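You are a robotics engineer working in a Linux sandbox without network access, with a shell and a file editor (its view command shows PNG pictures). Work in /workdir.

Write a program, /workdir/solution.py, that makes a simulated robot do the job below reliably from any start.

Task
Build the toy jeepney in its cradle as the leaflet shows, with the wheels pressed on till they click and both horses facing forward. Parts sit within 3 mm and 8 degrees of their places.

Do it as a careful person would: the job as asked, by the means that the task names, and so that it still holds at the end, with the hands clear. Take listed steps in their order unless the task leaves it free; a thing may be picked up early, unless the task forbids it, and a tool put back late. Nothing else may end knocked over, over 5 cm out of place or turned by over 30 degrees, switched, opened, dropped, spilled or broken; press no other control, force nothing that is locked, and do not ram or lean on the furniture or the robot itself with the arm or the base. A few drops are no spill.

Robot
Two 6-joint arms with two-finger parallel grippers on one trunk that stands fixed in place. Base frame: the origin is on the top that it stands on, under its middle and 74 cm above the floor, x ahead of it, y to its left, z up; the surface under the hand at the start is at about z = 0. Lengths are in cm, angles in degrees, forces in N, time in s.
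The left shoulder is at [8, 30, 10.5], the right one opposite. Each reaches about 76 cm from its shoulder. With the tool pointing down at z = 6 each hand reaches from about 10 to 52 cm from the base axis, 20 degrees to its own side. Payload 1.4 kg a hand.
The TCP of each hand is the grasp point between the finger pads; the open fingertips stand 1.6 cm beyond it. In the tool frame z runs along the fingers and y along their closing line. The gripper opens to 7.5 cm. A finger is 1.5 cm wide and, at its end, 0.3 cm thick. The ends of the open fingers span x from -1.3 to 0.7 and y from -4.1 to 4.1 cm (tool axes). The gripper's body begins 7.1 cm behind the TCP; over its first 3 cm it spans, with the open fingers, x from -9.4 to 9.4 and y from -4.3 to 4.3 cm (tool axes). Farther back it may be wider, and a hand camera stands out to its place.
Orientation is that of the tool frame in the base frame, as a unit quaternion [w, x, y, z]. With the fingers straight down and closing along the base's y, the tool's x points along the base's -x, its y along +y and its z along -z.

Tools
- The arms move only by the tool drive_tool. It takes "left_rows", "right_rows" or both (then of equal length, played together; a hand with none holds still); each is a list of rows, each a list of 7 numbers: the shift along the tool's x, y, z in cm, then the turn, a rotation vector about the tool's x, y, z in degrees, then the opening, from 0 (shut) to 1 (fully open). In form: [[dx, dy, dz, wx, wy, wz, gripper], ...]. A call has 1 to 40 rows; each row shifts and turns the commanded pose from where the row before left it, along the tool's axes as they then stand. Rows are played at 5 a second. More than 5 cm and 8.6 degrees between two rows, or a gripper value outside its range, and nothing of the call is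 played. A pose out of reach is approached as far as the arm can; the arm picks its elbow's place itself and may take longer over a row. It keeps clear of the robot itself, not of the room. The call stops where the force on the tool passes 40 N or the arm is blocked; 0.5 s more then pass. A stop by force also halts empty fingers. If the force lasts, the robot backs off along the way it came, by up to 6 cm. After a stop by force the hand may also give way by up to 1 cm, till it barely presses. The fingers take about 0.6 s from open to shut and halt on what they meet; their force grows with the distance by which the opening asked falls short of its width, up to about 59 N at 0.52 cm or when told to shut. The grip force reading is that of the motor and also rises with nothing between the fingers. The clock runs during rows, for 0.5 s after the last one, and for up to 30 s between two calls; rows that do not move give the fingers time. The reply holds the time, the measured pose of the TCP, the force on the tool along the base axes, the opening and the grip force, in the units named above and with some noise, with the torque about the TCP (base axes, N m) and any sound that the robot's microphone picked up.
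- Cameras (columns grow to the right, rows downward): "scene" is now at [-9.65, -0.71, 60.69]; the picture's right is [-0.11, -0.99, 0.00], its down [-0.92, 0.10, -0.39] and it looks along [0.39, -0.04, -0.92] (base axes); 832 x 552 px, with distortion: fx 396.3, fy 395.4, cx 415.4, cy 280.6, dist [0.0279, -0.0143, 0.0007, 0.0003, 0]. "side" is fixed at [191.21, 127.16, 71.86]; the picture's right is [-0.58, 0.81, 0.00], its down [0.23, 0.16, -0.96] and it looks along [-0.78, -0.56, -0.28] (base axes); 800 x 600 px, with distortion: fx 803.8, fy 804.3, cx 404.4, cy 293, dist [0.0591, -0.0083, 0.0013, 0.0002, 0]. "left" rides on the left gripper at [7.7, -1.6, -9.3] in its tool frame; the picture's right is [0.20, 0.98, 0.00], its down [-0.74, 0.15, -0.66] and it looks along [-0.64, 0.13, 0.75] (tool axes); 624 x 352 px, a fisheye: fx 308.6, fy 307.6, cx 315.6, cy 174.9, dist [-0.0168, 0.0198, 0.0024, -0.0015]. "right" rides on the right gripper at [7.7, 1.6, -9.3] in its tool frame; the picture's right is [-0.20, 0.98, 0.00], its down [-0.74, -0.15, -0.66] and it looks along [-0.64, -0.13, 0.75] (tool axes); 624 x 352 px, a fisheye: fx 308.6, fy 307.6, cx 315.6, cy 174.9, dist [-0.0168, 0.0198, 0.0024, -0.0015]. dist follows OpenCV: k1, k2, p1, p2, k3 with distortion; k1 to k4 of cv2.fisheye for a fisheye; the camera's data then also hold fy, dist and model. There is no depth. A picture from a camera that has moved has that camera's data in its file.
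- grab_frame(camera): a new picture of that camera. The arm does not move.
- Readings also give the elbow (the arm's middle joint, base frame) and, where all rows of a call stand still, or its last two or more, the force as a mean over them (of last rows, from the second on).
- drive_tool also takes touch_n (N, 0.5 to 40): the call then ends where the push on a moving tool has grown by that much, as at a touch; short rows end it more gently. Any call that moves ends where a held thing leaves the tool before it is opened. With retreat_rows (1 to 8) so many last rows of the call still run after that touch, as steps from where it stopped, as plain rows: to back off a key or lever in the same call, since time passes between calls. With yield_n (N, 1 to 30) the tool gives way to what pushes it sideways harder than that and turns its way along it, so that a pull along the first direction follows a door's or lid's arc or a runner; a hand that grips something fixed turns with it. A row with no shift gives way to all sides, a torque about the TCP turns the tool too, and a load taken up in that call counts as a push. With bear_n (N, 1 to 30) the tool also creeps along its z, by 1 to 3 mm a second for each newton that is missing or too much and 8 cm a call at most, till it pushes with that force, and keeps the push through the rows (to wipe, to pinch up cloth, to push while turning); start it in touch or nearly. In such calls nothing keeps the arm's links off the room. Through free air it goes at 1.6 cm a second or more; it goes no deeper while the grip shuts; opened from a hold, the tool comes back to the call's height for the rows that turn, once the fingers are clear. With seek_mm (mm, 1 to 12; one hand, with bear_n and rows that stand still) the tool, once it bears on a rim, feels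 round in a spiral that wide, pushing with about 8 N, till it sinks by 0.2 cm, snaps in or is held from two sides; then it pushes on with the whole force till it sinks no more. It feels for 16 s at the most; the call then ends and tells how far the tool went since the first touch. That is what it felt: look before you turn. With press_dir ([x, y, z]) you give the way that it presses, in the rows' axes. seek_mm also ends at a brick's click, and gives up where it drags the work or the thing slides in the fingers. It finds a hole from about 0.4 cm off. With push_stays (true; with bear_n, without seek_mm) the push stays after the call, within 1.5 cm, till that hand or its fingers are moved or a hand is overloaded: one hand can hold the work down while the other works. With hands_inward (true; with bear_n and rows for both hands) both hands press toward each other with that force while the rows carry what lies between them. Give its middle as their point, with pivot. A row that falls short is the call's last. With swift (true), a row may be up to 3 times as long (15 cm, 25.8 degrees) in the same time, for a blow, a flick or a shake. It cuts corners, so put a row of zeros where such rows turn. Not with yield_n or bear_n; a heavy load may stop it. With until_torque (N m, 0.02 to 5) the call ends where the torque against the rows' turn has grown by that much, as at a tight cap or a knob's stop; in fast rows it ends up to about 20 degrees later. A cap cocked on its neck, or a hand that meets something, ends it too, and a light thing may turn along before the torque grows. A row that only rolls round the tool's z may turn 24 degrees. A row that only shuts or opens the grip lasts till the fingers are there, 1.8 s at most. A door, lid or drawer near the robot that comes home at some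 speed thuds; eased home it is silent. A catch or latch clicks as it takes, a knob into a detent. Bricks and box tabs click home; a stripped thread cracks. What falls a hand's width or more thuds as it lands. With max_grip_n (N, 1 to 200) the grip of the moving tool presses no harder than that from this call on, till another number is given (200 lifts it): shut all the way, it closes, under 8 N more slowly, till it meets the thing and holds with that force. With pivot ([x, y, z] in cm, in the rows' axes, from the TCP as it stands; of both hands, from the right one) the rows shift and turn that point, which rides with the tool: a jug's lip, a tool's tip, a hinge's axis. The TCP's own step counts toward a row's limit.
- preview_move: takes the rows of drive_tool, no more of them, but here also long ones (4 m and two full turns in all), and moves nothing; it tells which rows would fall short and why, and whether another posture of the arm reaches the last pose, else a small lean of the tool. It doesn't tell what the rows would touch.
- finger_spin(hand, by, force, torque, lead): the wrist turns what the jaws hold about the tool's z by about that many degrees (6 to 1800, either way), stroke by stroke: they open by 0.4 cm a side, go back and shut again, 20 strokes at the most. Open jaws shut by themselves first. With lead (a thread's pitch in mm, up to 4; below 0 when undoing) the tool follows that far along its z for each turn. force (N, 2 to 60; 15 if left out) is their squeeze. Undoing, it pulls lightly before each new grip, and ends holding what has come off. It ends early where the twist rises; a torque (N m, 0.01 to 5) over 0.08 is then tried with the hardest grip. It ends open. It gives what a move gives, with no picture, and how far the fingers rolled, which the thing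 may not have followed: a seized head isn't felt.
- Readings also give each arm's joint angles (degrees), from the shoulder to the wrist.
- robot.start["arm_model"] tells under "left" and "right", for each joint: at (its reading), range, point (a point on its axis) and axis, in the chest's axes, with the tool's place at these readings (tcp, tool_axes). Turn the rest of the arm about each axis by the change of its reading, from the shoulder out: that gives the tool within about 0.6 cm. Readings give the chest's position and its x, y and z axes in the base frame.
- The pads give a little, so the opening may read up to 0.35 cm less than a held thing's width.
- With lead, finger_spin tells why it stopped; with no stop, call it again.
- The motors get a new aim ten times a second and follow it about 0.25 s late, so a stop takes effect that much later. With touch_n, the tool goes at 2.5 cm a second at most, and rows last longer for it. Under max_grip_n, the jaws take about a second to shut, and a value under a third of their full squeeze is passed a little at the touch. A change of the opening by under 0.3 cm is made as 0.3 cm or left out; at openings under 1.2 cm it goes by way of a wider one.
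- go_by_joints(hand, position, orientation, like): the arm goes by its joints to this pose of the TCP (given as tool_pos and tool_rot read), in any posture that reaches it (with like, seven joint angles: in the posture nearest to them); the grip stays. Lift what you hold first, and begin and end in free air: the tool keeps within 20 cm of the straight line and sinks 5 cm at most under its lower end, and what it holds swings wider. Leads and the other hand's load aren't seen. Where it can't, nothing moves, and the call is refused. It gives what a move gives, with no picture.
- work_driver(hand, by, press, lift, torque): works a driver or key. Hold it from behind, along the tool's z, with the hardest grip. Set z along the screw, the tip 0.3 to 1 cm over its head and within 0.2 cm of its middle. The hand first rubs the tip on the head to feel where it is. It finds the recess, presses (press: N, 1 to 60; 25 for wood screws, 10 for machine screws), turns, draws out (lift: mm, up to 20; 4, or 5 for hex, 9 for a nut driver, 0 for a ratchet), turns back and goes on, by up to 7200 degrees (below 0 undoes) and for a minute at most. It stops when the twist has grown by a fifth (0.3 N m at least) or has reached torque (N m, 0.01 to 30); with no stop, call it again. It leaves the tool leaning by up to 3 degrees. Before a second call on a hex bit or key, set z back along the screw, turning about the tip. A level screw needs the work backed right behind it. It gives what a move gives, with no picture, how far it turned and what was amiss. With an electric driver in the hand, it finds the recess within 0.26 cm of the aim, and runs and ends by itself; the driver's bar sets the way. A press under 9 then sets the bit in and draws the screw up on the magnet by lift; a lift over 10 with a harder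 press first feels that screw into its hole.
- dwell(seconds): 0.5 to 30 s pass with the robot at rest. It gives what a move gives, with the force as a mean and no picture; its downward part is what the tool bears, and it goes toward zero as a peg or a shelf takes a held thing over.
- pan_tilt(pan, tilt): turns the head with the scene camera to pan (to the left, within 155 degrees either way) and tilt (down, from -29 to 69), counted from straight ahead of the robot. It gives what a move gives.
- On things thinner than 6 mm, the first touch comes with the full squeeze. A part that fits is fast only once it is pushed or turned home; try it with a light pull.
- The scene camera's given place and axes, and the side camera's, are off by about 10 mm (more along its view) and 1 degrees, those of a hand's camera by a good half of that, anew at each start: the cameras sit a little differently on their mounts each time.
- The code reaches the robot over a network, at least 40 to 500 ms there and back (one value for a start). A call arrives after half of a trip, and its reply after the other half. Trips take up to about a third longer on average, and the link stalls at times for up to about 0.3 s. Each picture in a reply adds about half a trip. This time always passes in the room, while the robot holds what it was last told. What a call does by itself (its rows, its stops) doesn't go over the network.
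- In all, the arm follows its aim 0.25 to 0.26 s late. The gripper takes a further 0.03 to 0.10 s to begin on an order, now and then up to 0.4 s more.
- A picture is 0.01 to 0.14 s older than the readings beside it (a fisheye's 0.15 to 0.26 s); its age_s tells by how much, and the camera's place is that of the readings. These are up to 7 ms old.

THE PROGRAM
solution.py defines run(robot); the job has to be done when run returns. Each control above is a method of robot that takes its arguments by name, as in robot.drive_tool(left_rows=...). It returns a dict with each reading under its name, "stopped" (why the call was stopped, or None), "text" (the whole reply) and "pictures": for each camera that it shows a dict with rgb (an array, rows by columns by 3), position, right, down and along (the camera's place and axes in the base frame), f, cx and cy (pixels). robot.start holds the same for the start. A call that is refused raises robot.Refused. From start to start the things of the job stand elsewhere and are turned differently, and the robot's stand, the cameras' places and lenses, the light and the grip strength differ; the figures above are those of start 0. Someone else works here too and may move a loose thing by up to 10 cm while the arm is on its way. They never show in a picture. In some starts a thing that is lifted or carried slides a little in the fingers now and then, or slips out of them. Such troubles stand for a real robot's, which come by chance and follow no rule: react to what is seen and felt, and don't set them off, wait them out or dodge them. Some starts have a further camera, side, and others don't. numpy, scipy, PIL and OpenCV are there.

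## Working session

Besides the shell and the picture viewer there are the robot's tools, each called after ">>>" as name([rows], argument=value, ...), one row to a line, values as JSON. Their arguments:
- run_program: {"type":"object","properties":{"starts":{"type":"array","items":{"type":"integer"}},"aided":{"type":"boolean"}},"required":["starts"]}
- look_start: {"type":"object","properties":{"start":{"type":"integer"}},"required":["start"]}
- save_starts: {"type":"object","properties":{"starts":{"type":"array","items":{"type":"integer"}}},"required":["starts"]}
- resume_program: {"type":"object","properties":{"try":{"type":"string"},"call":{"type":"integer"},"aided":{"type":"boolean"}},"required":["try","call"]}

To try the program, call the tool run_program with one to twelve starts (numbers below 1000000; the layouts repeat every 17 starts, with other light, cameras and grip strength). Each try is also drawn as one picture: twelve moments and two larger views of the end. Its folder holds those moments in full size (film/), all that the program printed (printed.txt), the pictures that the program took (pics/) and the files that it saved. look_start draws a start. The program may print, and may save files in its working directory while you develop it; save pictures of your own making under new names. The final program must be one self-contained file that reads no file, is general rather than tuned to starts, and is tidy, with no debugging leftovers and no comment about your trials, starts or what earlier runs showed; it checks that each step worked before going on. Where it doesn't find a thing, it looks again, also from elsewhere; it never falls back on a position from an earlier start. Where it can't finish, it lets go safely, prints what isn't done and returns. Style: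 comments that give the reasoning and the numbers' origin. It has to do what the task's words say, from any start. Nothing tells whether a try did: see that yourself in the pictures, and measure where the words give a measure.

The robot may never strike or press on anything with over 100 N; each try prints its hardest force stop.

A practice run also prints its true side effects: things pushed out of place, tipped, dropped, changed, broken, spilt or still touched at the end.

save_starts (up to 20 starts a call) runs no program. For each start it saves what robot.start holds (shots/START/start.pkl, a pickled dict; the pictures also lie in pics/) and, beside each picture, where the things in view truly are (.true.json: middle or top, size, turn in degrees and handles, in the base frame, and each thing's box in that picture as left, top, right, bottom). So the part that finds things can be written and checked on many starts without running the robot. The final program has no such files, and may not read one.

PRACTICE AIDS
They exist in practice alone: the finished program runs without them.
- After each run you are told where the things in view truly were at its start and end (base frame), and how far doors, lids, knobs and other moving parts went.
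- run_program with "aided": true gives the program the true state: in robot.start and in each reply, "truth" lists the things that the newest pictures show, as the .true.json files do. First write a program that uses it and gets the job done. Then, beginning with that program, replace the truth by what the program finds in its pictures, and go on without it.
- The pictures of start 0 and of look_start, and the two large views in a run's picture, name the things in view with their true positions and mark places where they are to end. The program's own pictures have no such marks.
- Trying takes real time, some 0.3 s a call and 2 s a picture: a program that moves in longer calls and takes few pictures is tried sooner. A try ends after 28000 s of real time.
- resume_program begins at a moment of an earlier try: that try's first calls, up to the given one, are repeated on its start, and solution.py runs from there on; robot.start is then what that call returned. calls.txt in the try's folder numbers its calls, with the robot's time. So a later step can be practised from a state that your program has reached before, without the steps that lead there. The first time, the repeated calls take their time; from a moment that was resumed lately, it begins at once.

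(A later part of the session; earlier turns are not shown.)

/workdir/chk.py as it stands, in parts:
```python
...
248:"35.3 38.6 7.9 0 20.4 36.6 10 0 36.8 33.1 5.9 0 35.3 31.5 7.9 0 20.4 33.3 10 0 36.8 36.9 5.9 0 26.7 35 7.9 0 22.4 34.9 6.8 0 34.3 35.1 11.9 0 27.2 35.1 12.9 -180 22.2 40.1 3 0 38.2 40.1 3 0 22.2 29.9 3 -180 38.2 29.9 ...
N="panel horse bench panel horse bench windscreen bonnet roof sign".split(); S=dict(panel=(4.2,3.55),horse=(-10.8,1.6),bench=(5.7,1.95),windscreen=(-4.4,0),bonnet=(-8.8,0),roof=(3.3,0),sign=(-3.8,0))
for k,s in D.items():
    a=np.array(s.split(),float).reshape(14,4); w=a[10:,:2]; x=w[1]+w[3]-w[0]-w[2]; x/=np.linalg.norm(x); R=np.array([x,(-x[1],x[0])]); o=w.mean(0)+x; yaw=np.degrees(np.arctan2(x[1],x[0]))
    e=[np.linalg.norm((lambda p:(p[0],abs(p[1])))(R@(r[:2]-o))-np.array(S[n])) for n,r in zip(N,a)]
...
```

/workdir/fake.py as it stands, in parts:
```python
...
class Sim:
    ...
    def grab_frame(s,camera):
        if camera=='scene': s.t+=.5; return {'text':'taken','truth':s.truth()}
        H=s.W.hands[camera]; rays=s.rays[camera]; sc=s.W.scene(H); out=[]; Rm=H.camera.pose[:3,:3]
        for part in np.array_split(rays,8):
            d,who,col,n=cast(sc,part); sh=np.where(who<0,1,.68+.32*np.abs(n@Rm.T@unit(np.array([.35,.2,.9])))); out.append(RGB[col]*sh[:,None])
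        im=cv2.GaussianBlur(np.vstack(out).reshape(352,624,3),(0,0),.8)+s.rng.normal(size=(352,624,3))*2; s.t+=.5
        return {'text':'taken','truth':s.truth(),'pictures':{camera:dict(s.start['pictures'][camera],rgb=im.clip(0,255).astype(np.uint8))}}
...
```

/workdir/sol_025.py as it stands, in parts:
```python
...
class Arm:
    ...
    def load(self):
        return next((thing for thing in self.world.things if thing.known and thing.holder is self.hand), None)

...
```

View /workdir/v/m.jpg

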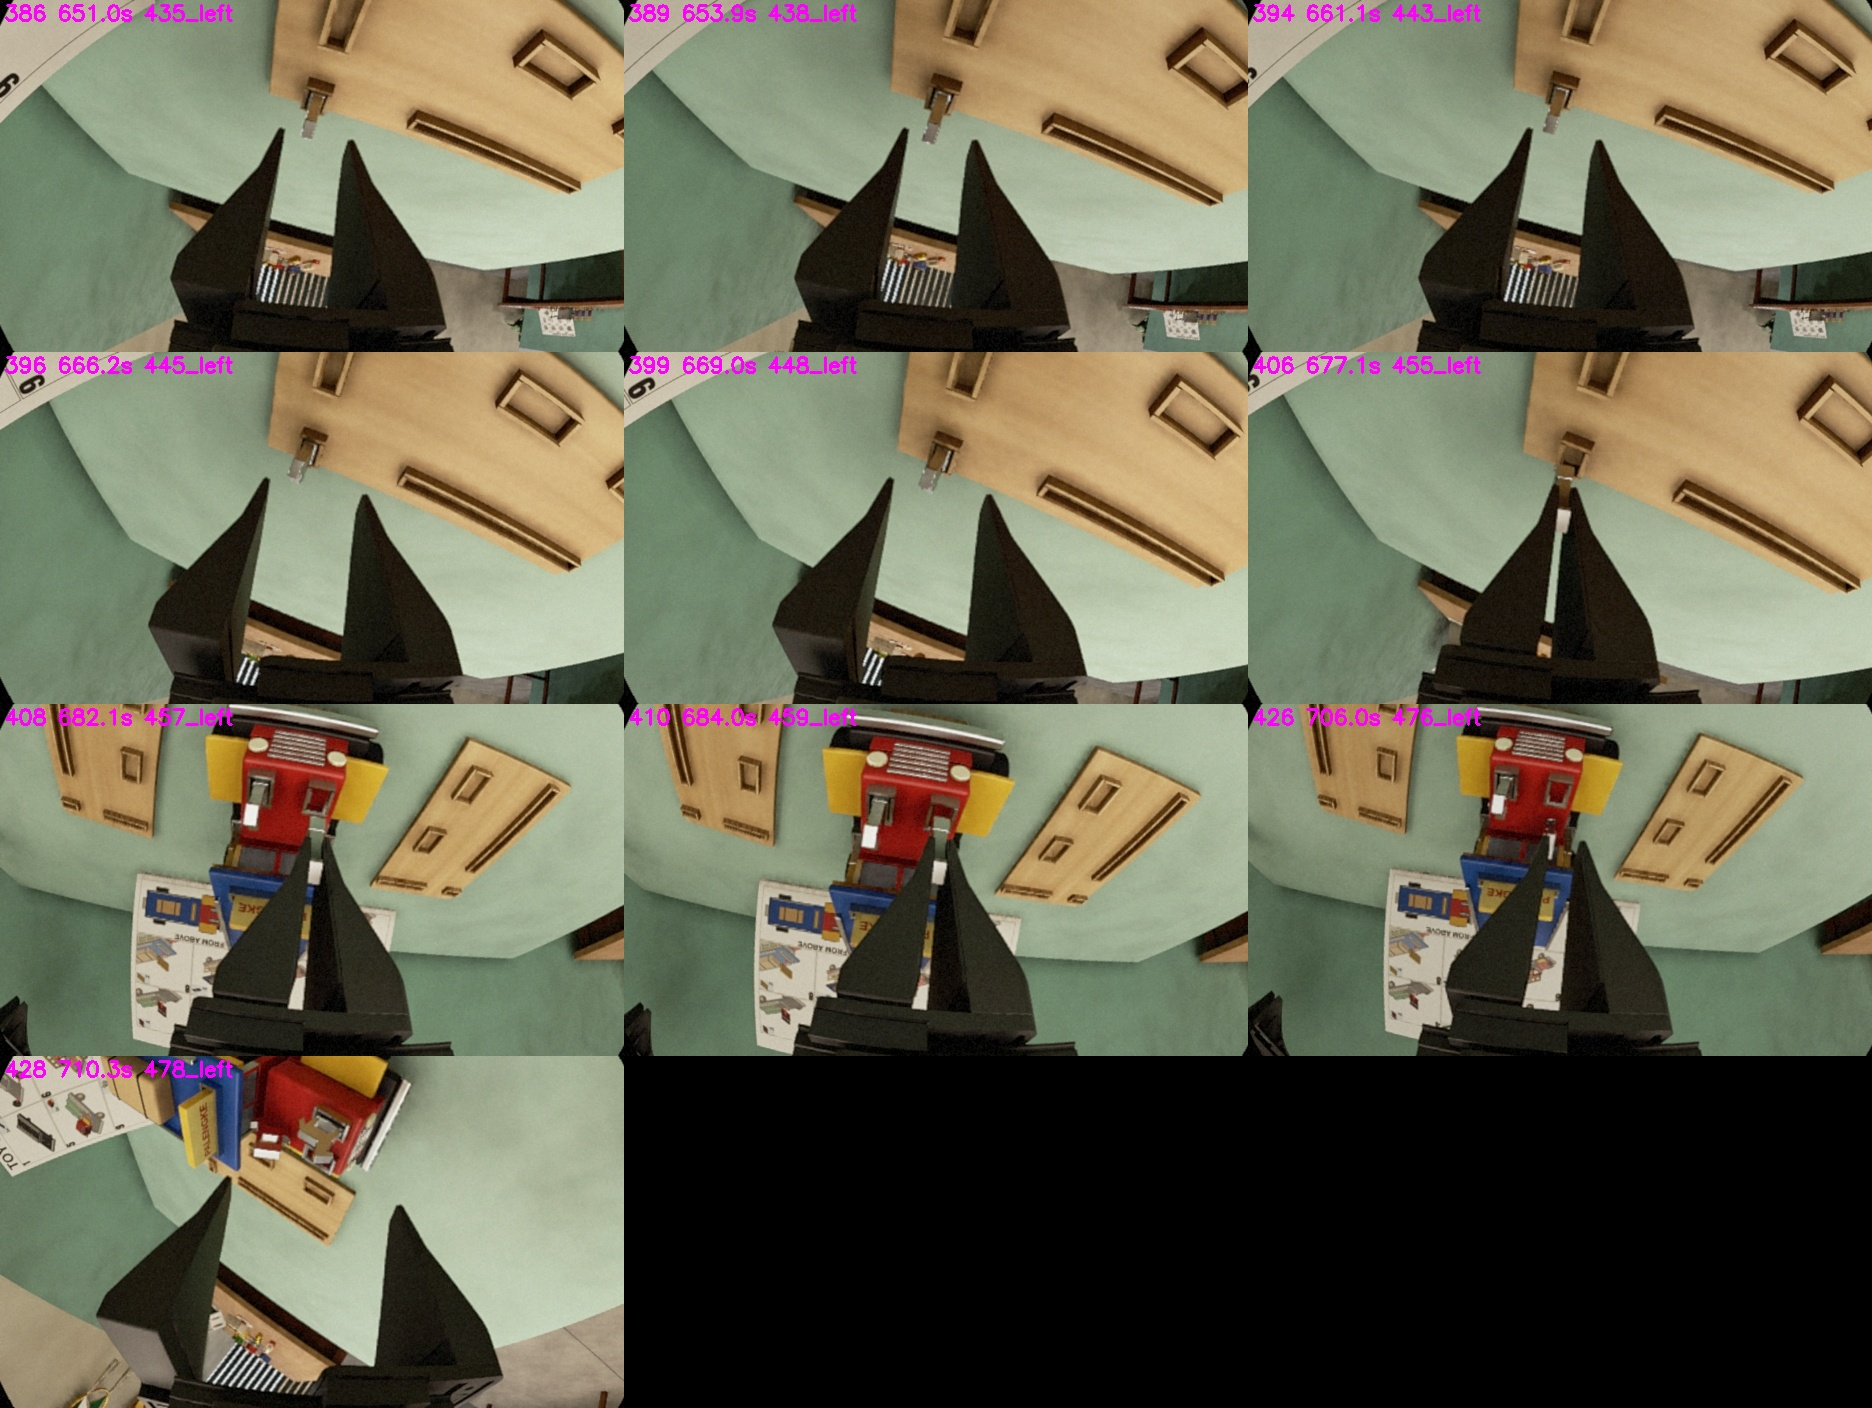

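```bash
cd /workdir; sed -i 's/o=w.mean(0)+x/o=w.mean(0)+0.9*x/; s/horse=(-10.8,1.6)/horse=(-10.7,1.6)/' chk.py; python chk.py | grep -E "worst|mean"; cmp solution.py sol_025.py && cat > solution.py <<'E'
def run(robot):
    print(robot.start["text"][:260])
    r = robot.grab_frame(camera="left")
    for t in r.get("truth", []):
        if any(k in str(t.get("name")) for k in ("horse", "bonnet")):
            print({k: v for k, v in t.items() if k != "box"})
E
```

```text
238 worst 1.4 mm bonnet; turn 1.0
239 worst 1.5 mm horse; turn 0.7
240 worst 1.6 mm horse; turn 0.9
241 worst 1.5 mm roof; turn 0.8
242 worst 1.5 mm roof; turn 1.5
243 worst 2.4 mm sign; turn 0.8
244 worst 1.8 mm sign; turn 0.8
245 worst 1.5 mm roof; turn 0.5
246 worst 2.1 mm sign; turn 0.9
247 worst 1.4 mm bonnet; turn 0.6
248 worst 1.4 mm roof; turn 0.0
mean x [-0.1 -0.2 -0.  -0.  -0.2 -0.2  0.3  0.8 -0.4 -0.4]
mean y [ 0.  -0.1  0.1  0.1 -0.   0.1  0.1  0.   0.6  0.9]
```

>>> resume_program(try="031_start249", call=421, aided=true)

```text
start 249: the program ran to its end; ended at 699 s after 1 calls; force stops 0; side effects: jeep horse0 is still touched; picture: runs/032_start249/film.png
truly, at the start (base frame, cm): side panel middle [52.7, 36.3, 3.9], turned -44.0 degrees; toy horse middle [63.0, 27.5, 2.6], turned 46.0 degrees; toy bench middle [62.9, 42.3, 1.1], turned -86.0 degrees; side panel middle [17.0, 8.8, 3.9], turned -61.0 degrees; toy horse middle [23.0, -3.3, 2.6], turned -151.0 degrees; toy bench middle [67.7, 56.8, 1.1], turned 67.0 degrees; windscreen middle [57.7, 21.9, 3.9], turned -44.0 degrees; toy bonnet middle [55.8, 63.9, 2.0], turned 151.0 degrees; toy roof middle [18.0, -18.6, 1.5], turned -102.0 degrees; route sign middle [36.5, -4.6, 1.3], turned 117.0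 degrees; toy wheel middle [44.1, 33.4, 3.0], turned -44.0 degrees; toy wheel middle [50.3, 27.6, 3.0], turned -44.0 degrees; toy wheel middle [21.9, 16.4, 3.0], turned 119.0 degrees; toy wheel middle [26.1, 9.0, 3.0], turned 119.0 degrees; jeepney leaflet middle [59.4, -4.1, 13.3], turned -134.0 degrees; parts board middle [22.5, 7.3, 0.8], turned -151.0 degrees
truly, at the end (base frame, cm): side panel middle [45.2, 16.5, 7.9], turned -44.0 degrees; toy horse middle [33.2, 25.7, 11.3], turned -45.0 degrees; toy bench middle [42.4, 11.6, 5.9], turned 136.0 degrees; side panel middle [40.2, 11.5, 7.9], turned -45.0 degrees; toy horse middle [31.0, 23.3, 10.0], turned -45.0 degrees; toy bench middle [45.2, 14.3, 5.9], turned -45.0 degrees; windscreen middle [36.5, 20.0, 7.9], turned -44.0 degrees; toy bonnet middle [33.4, 23.1, 6.8], turned -45.0 degrees; toy roof middle [42.0, 14.7, 11.9], turned -45.0 degrees; route sign middle [37.0, 19.8, 12.9], turned 136.0 degrees; toy wheel middle [36.9, 26.8, 3.0], turned -44.0 degrees; toy wheel middle [48.3, 15.6, 3.0], turned -44.0 degrees; toy wheel middle [29.8, 19.5, 3.0], turned 136.0 degrees; toy wheel middle [41.2, 8.3, 3.0], turned 136.0 degrees; jeepney chassis middle [39.7, 16.9, 3.8], turned -44.0 degrees; parts board middle [52.7, 30.8, 0.8], turned -134.0 degrees
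clock: 698.9
left_tool_pos: [32.57, 26.37, 12.74]
left_tool_rot: [0.167, 0.381, 0.907, -0.069]
left_ft_force: [-2.7, 0.6, -1.2]
left_torque: [0.0, -0.03, -0.02]
left_width: 0.49
left_grip_force: 57.3
left_joint angles: [5.4, -8.4, 0.0, 111.5, 60.7, 76.8, -38.3
{'name': 'toy horse', 'centre': [33.2, 25.7, 11.3], 'size': [3.0, 0.8, 3.6], 'yaw': -45.0, 'tilt': 1, 'foot_top_z': [9.5, 13.1]}
{'name': 'toy horse', 'centre': [31.0, 23.3, 10.0], 'size': [3.0, 0.8, 3.6], 'yaw': -45.0, 'tilt': 0, 'foot_top_z': [8.2, 11.8]}
{'name': 'toy bonnet', 'centre': [33.4, 23.1, 6.8], 'size': [7.2, 11.2, 4.0], 'yaw': -45.0, 'tilt': 0, 'foot_top_z': [4.8, 8.8]}
```

```bash
cd /workdir; cp sol_025.py solution.py; ls runs | tail -1; d=runs/$(ls runs | tail -1); ls $d/pics; python - <<E
import cv2,glob,numpy as np,json
fs=['runs/031_start249/pics/455_left.png','runs/031_start249/pics/459_left.png',sorted(glob.glob('$d/pics/*left.png'))[-1],'runs/031_start249/pics/476_left.png']
cv2.imwrite('v/m.jpg',np.hstack([cv2.resize((255*(cv2.imread(f)/255)**.7).astype(np.uint8)[40:230,240:390],None,fx=3.1,fy=3.1,interpolation=cv2.INTER_CUBIC) for f in fs]))
for f in fs: print(json.load(open(f[:-3]+'json'))['position'])
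E
```

```text
032_start249
473_left.json
473_left.png
[54.06, 20.15, 11.59]
[23.83, 32.84, 18.84]
[24.07, 32.83, 18.67]
[23.34, 33.97, 21.79]
```

View /workdir/v/m.jpg

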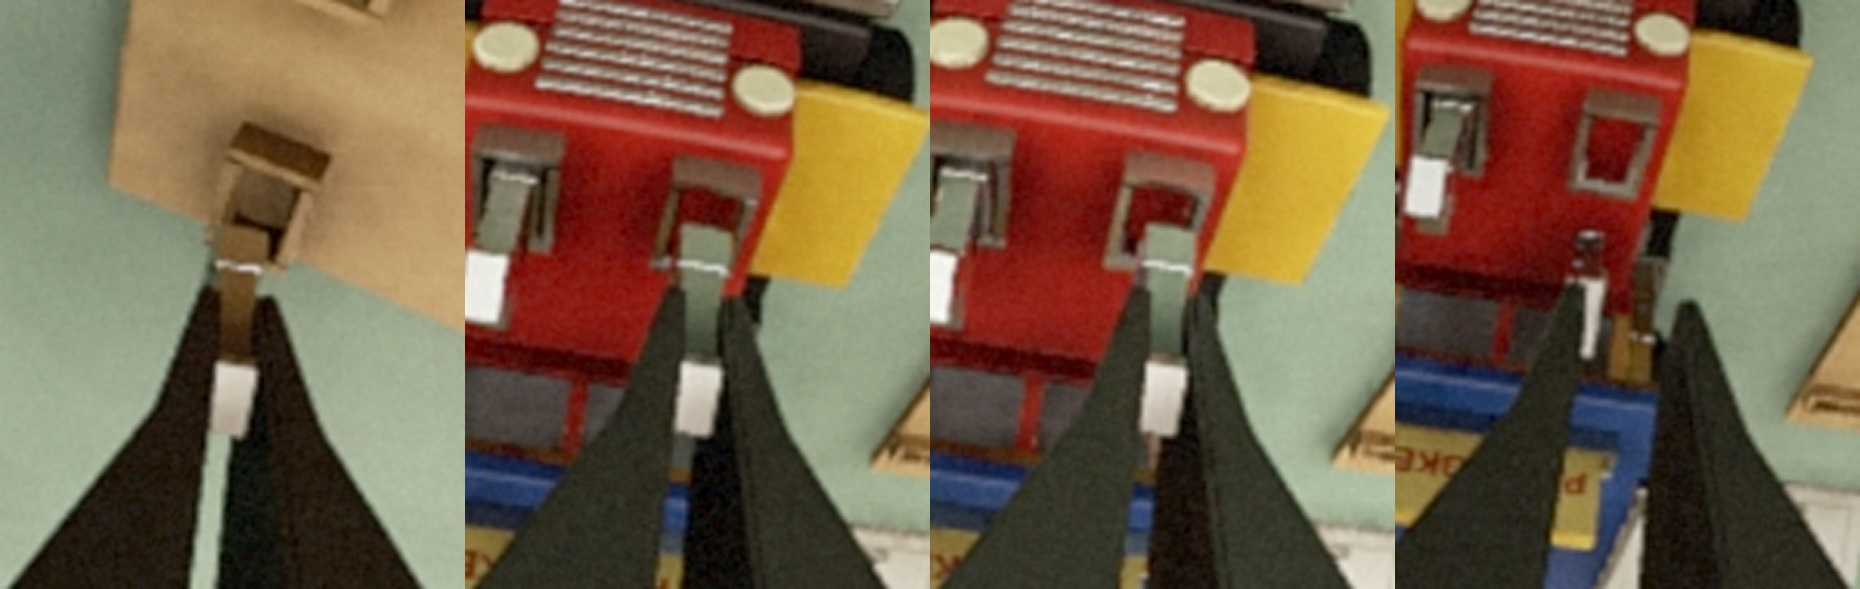

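```bash
cd /workdir && cmp solution.py sol_025.py && echo same && wc -l solution.py && python3 -m py_compile solution.py && echo compiled && grep -nE "open\(|pickle|imwrite|np\.save|truth|\.json" solution.py | head
```

```text
same
2929 solution.py
compiled
```

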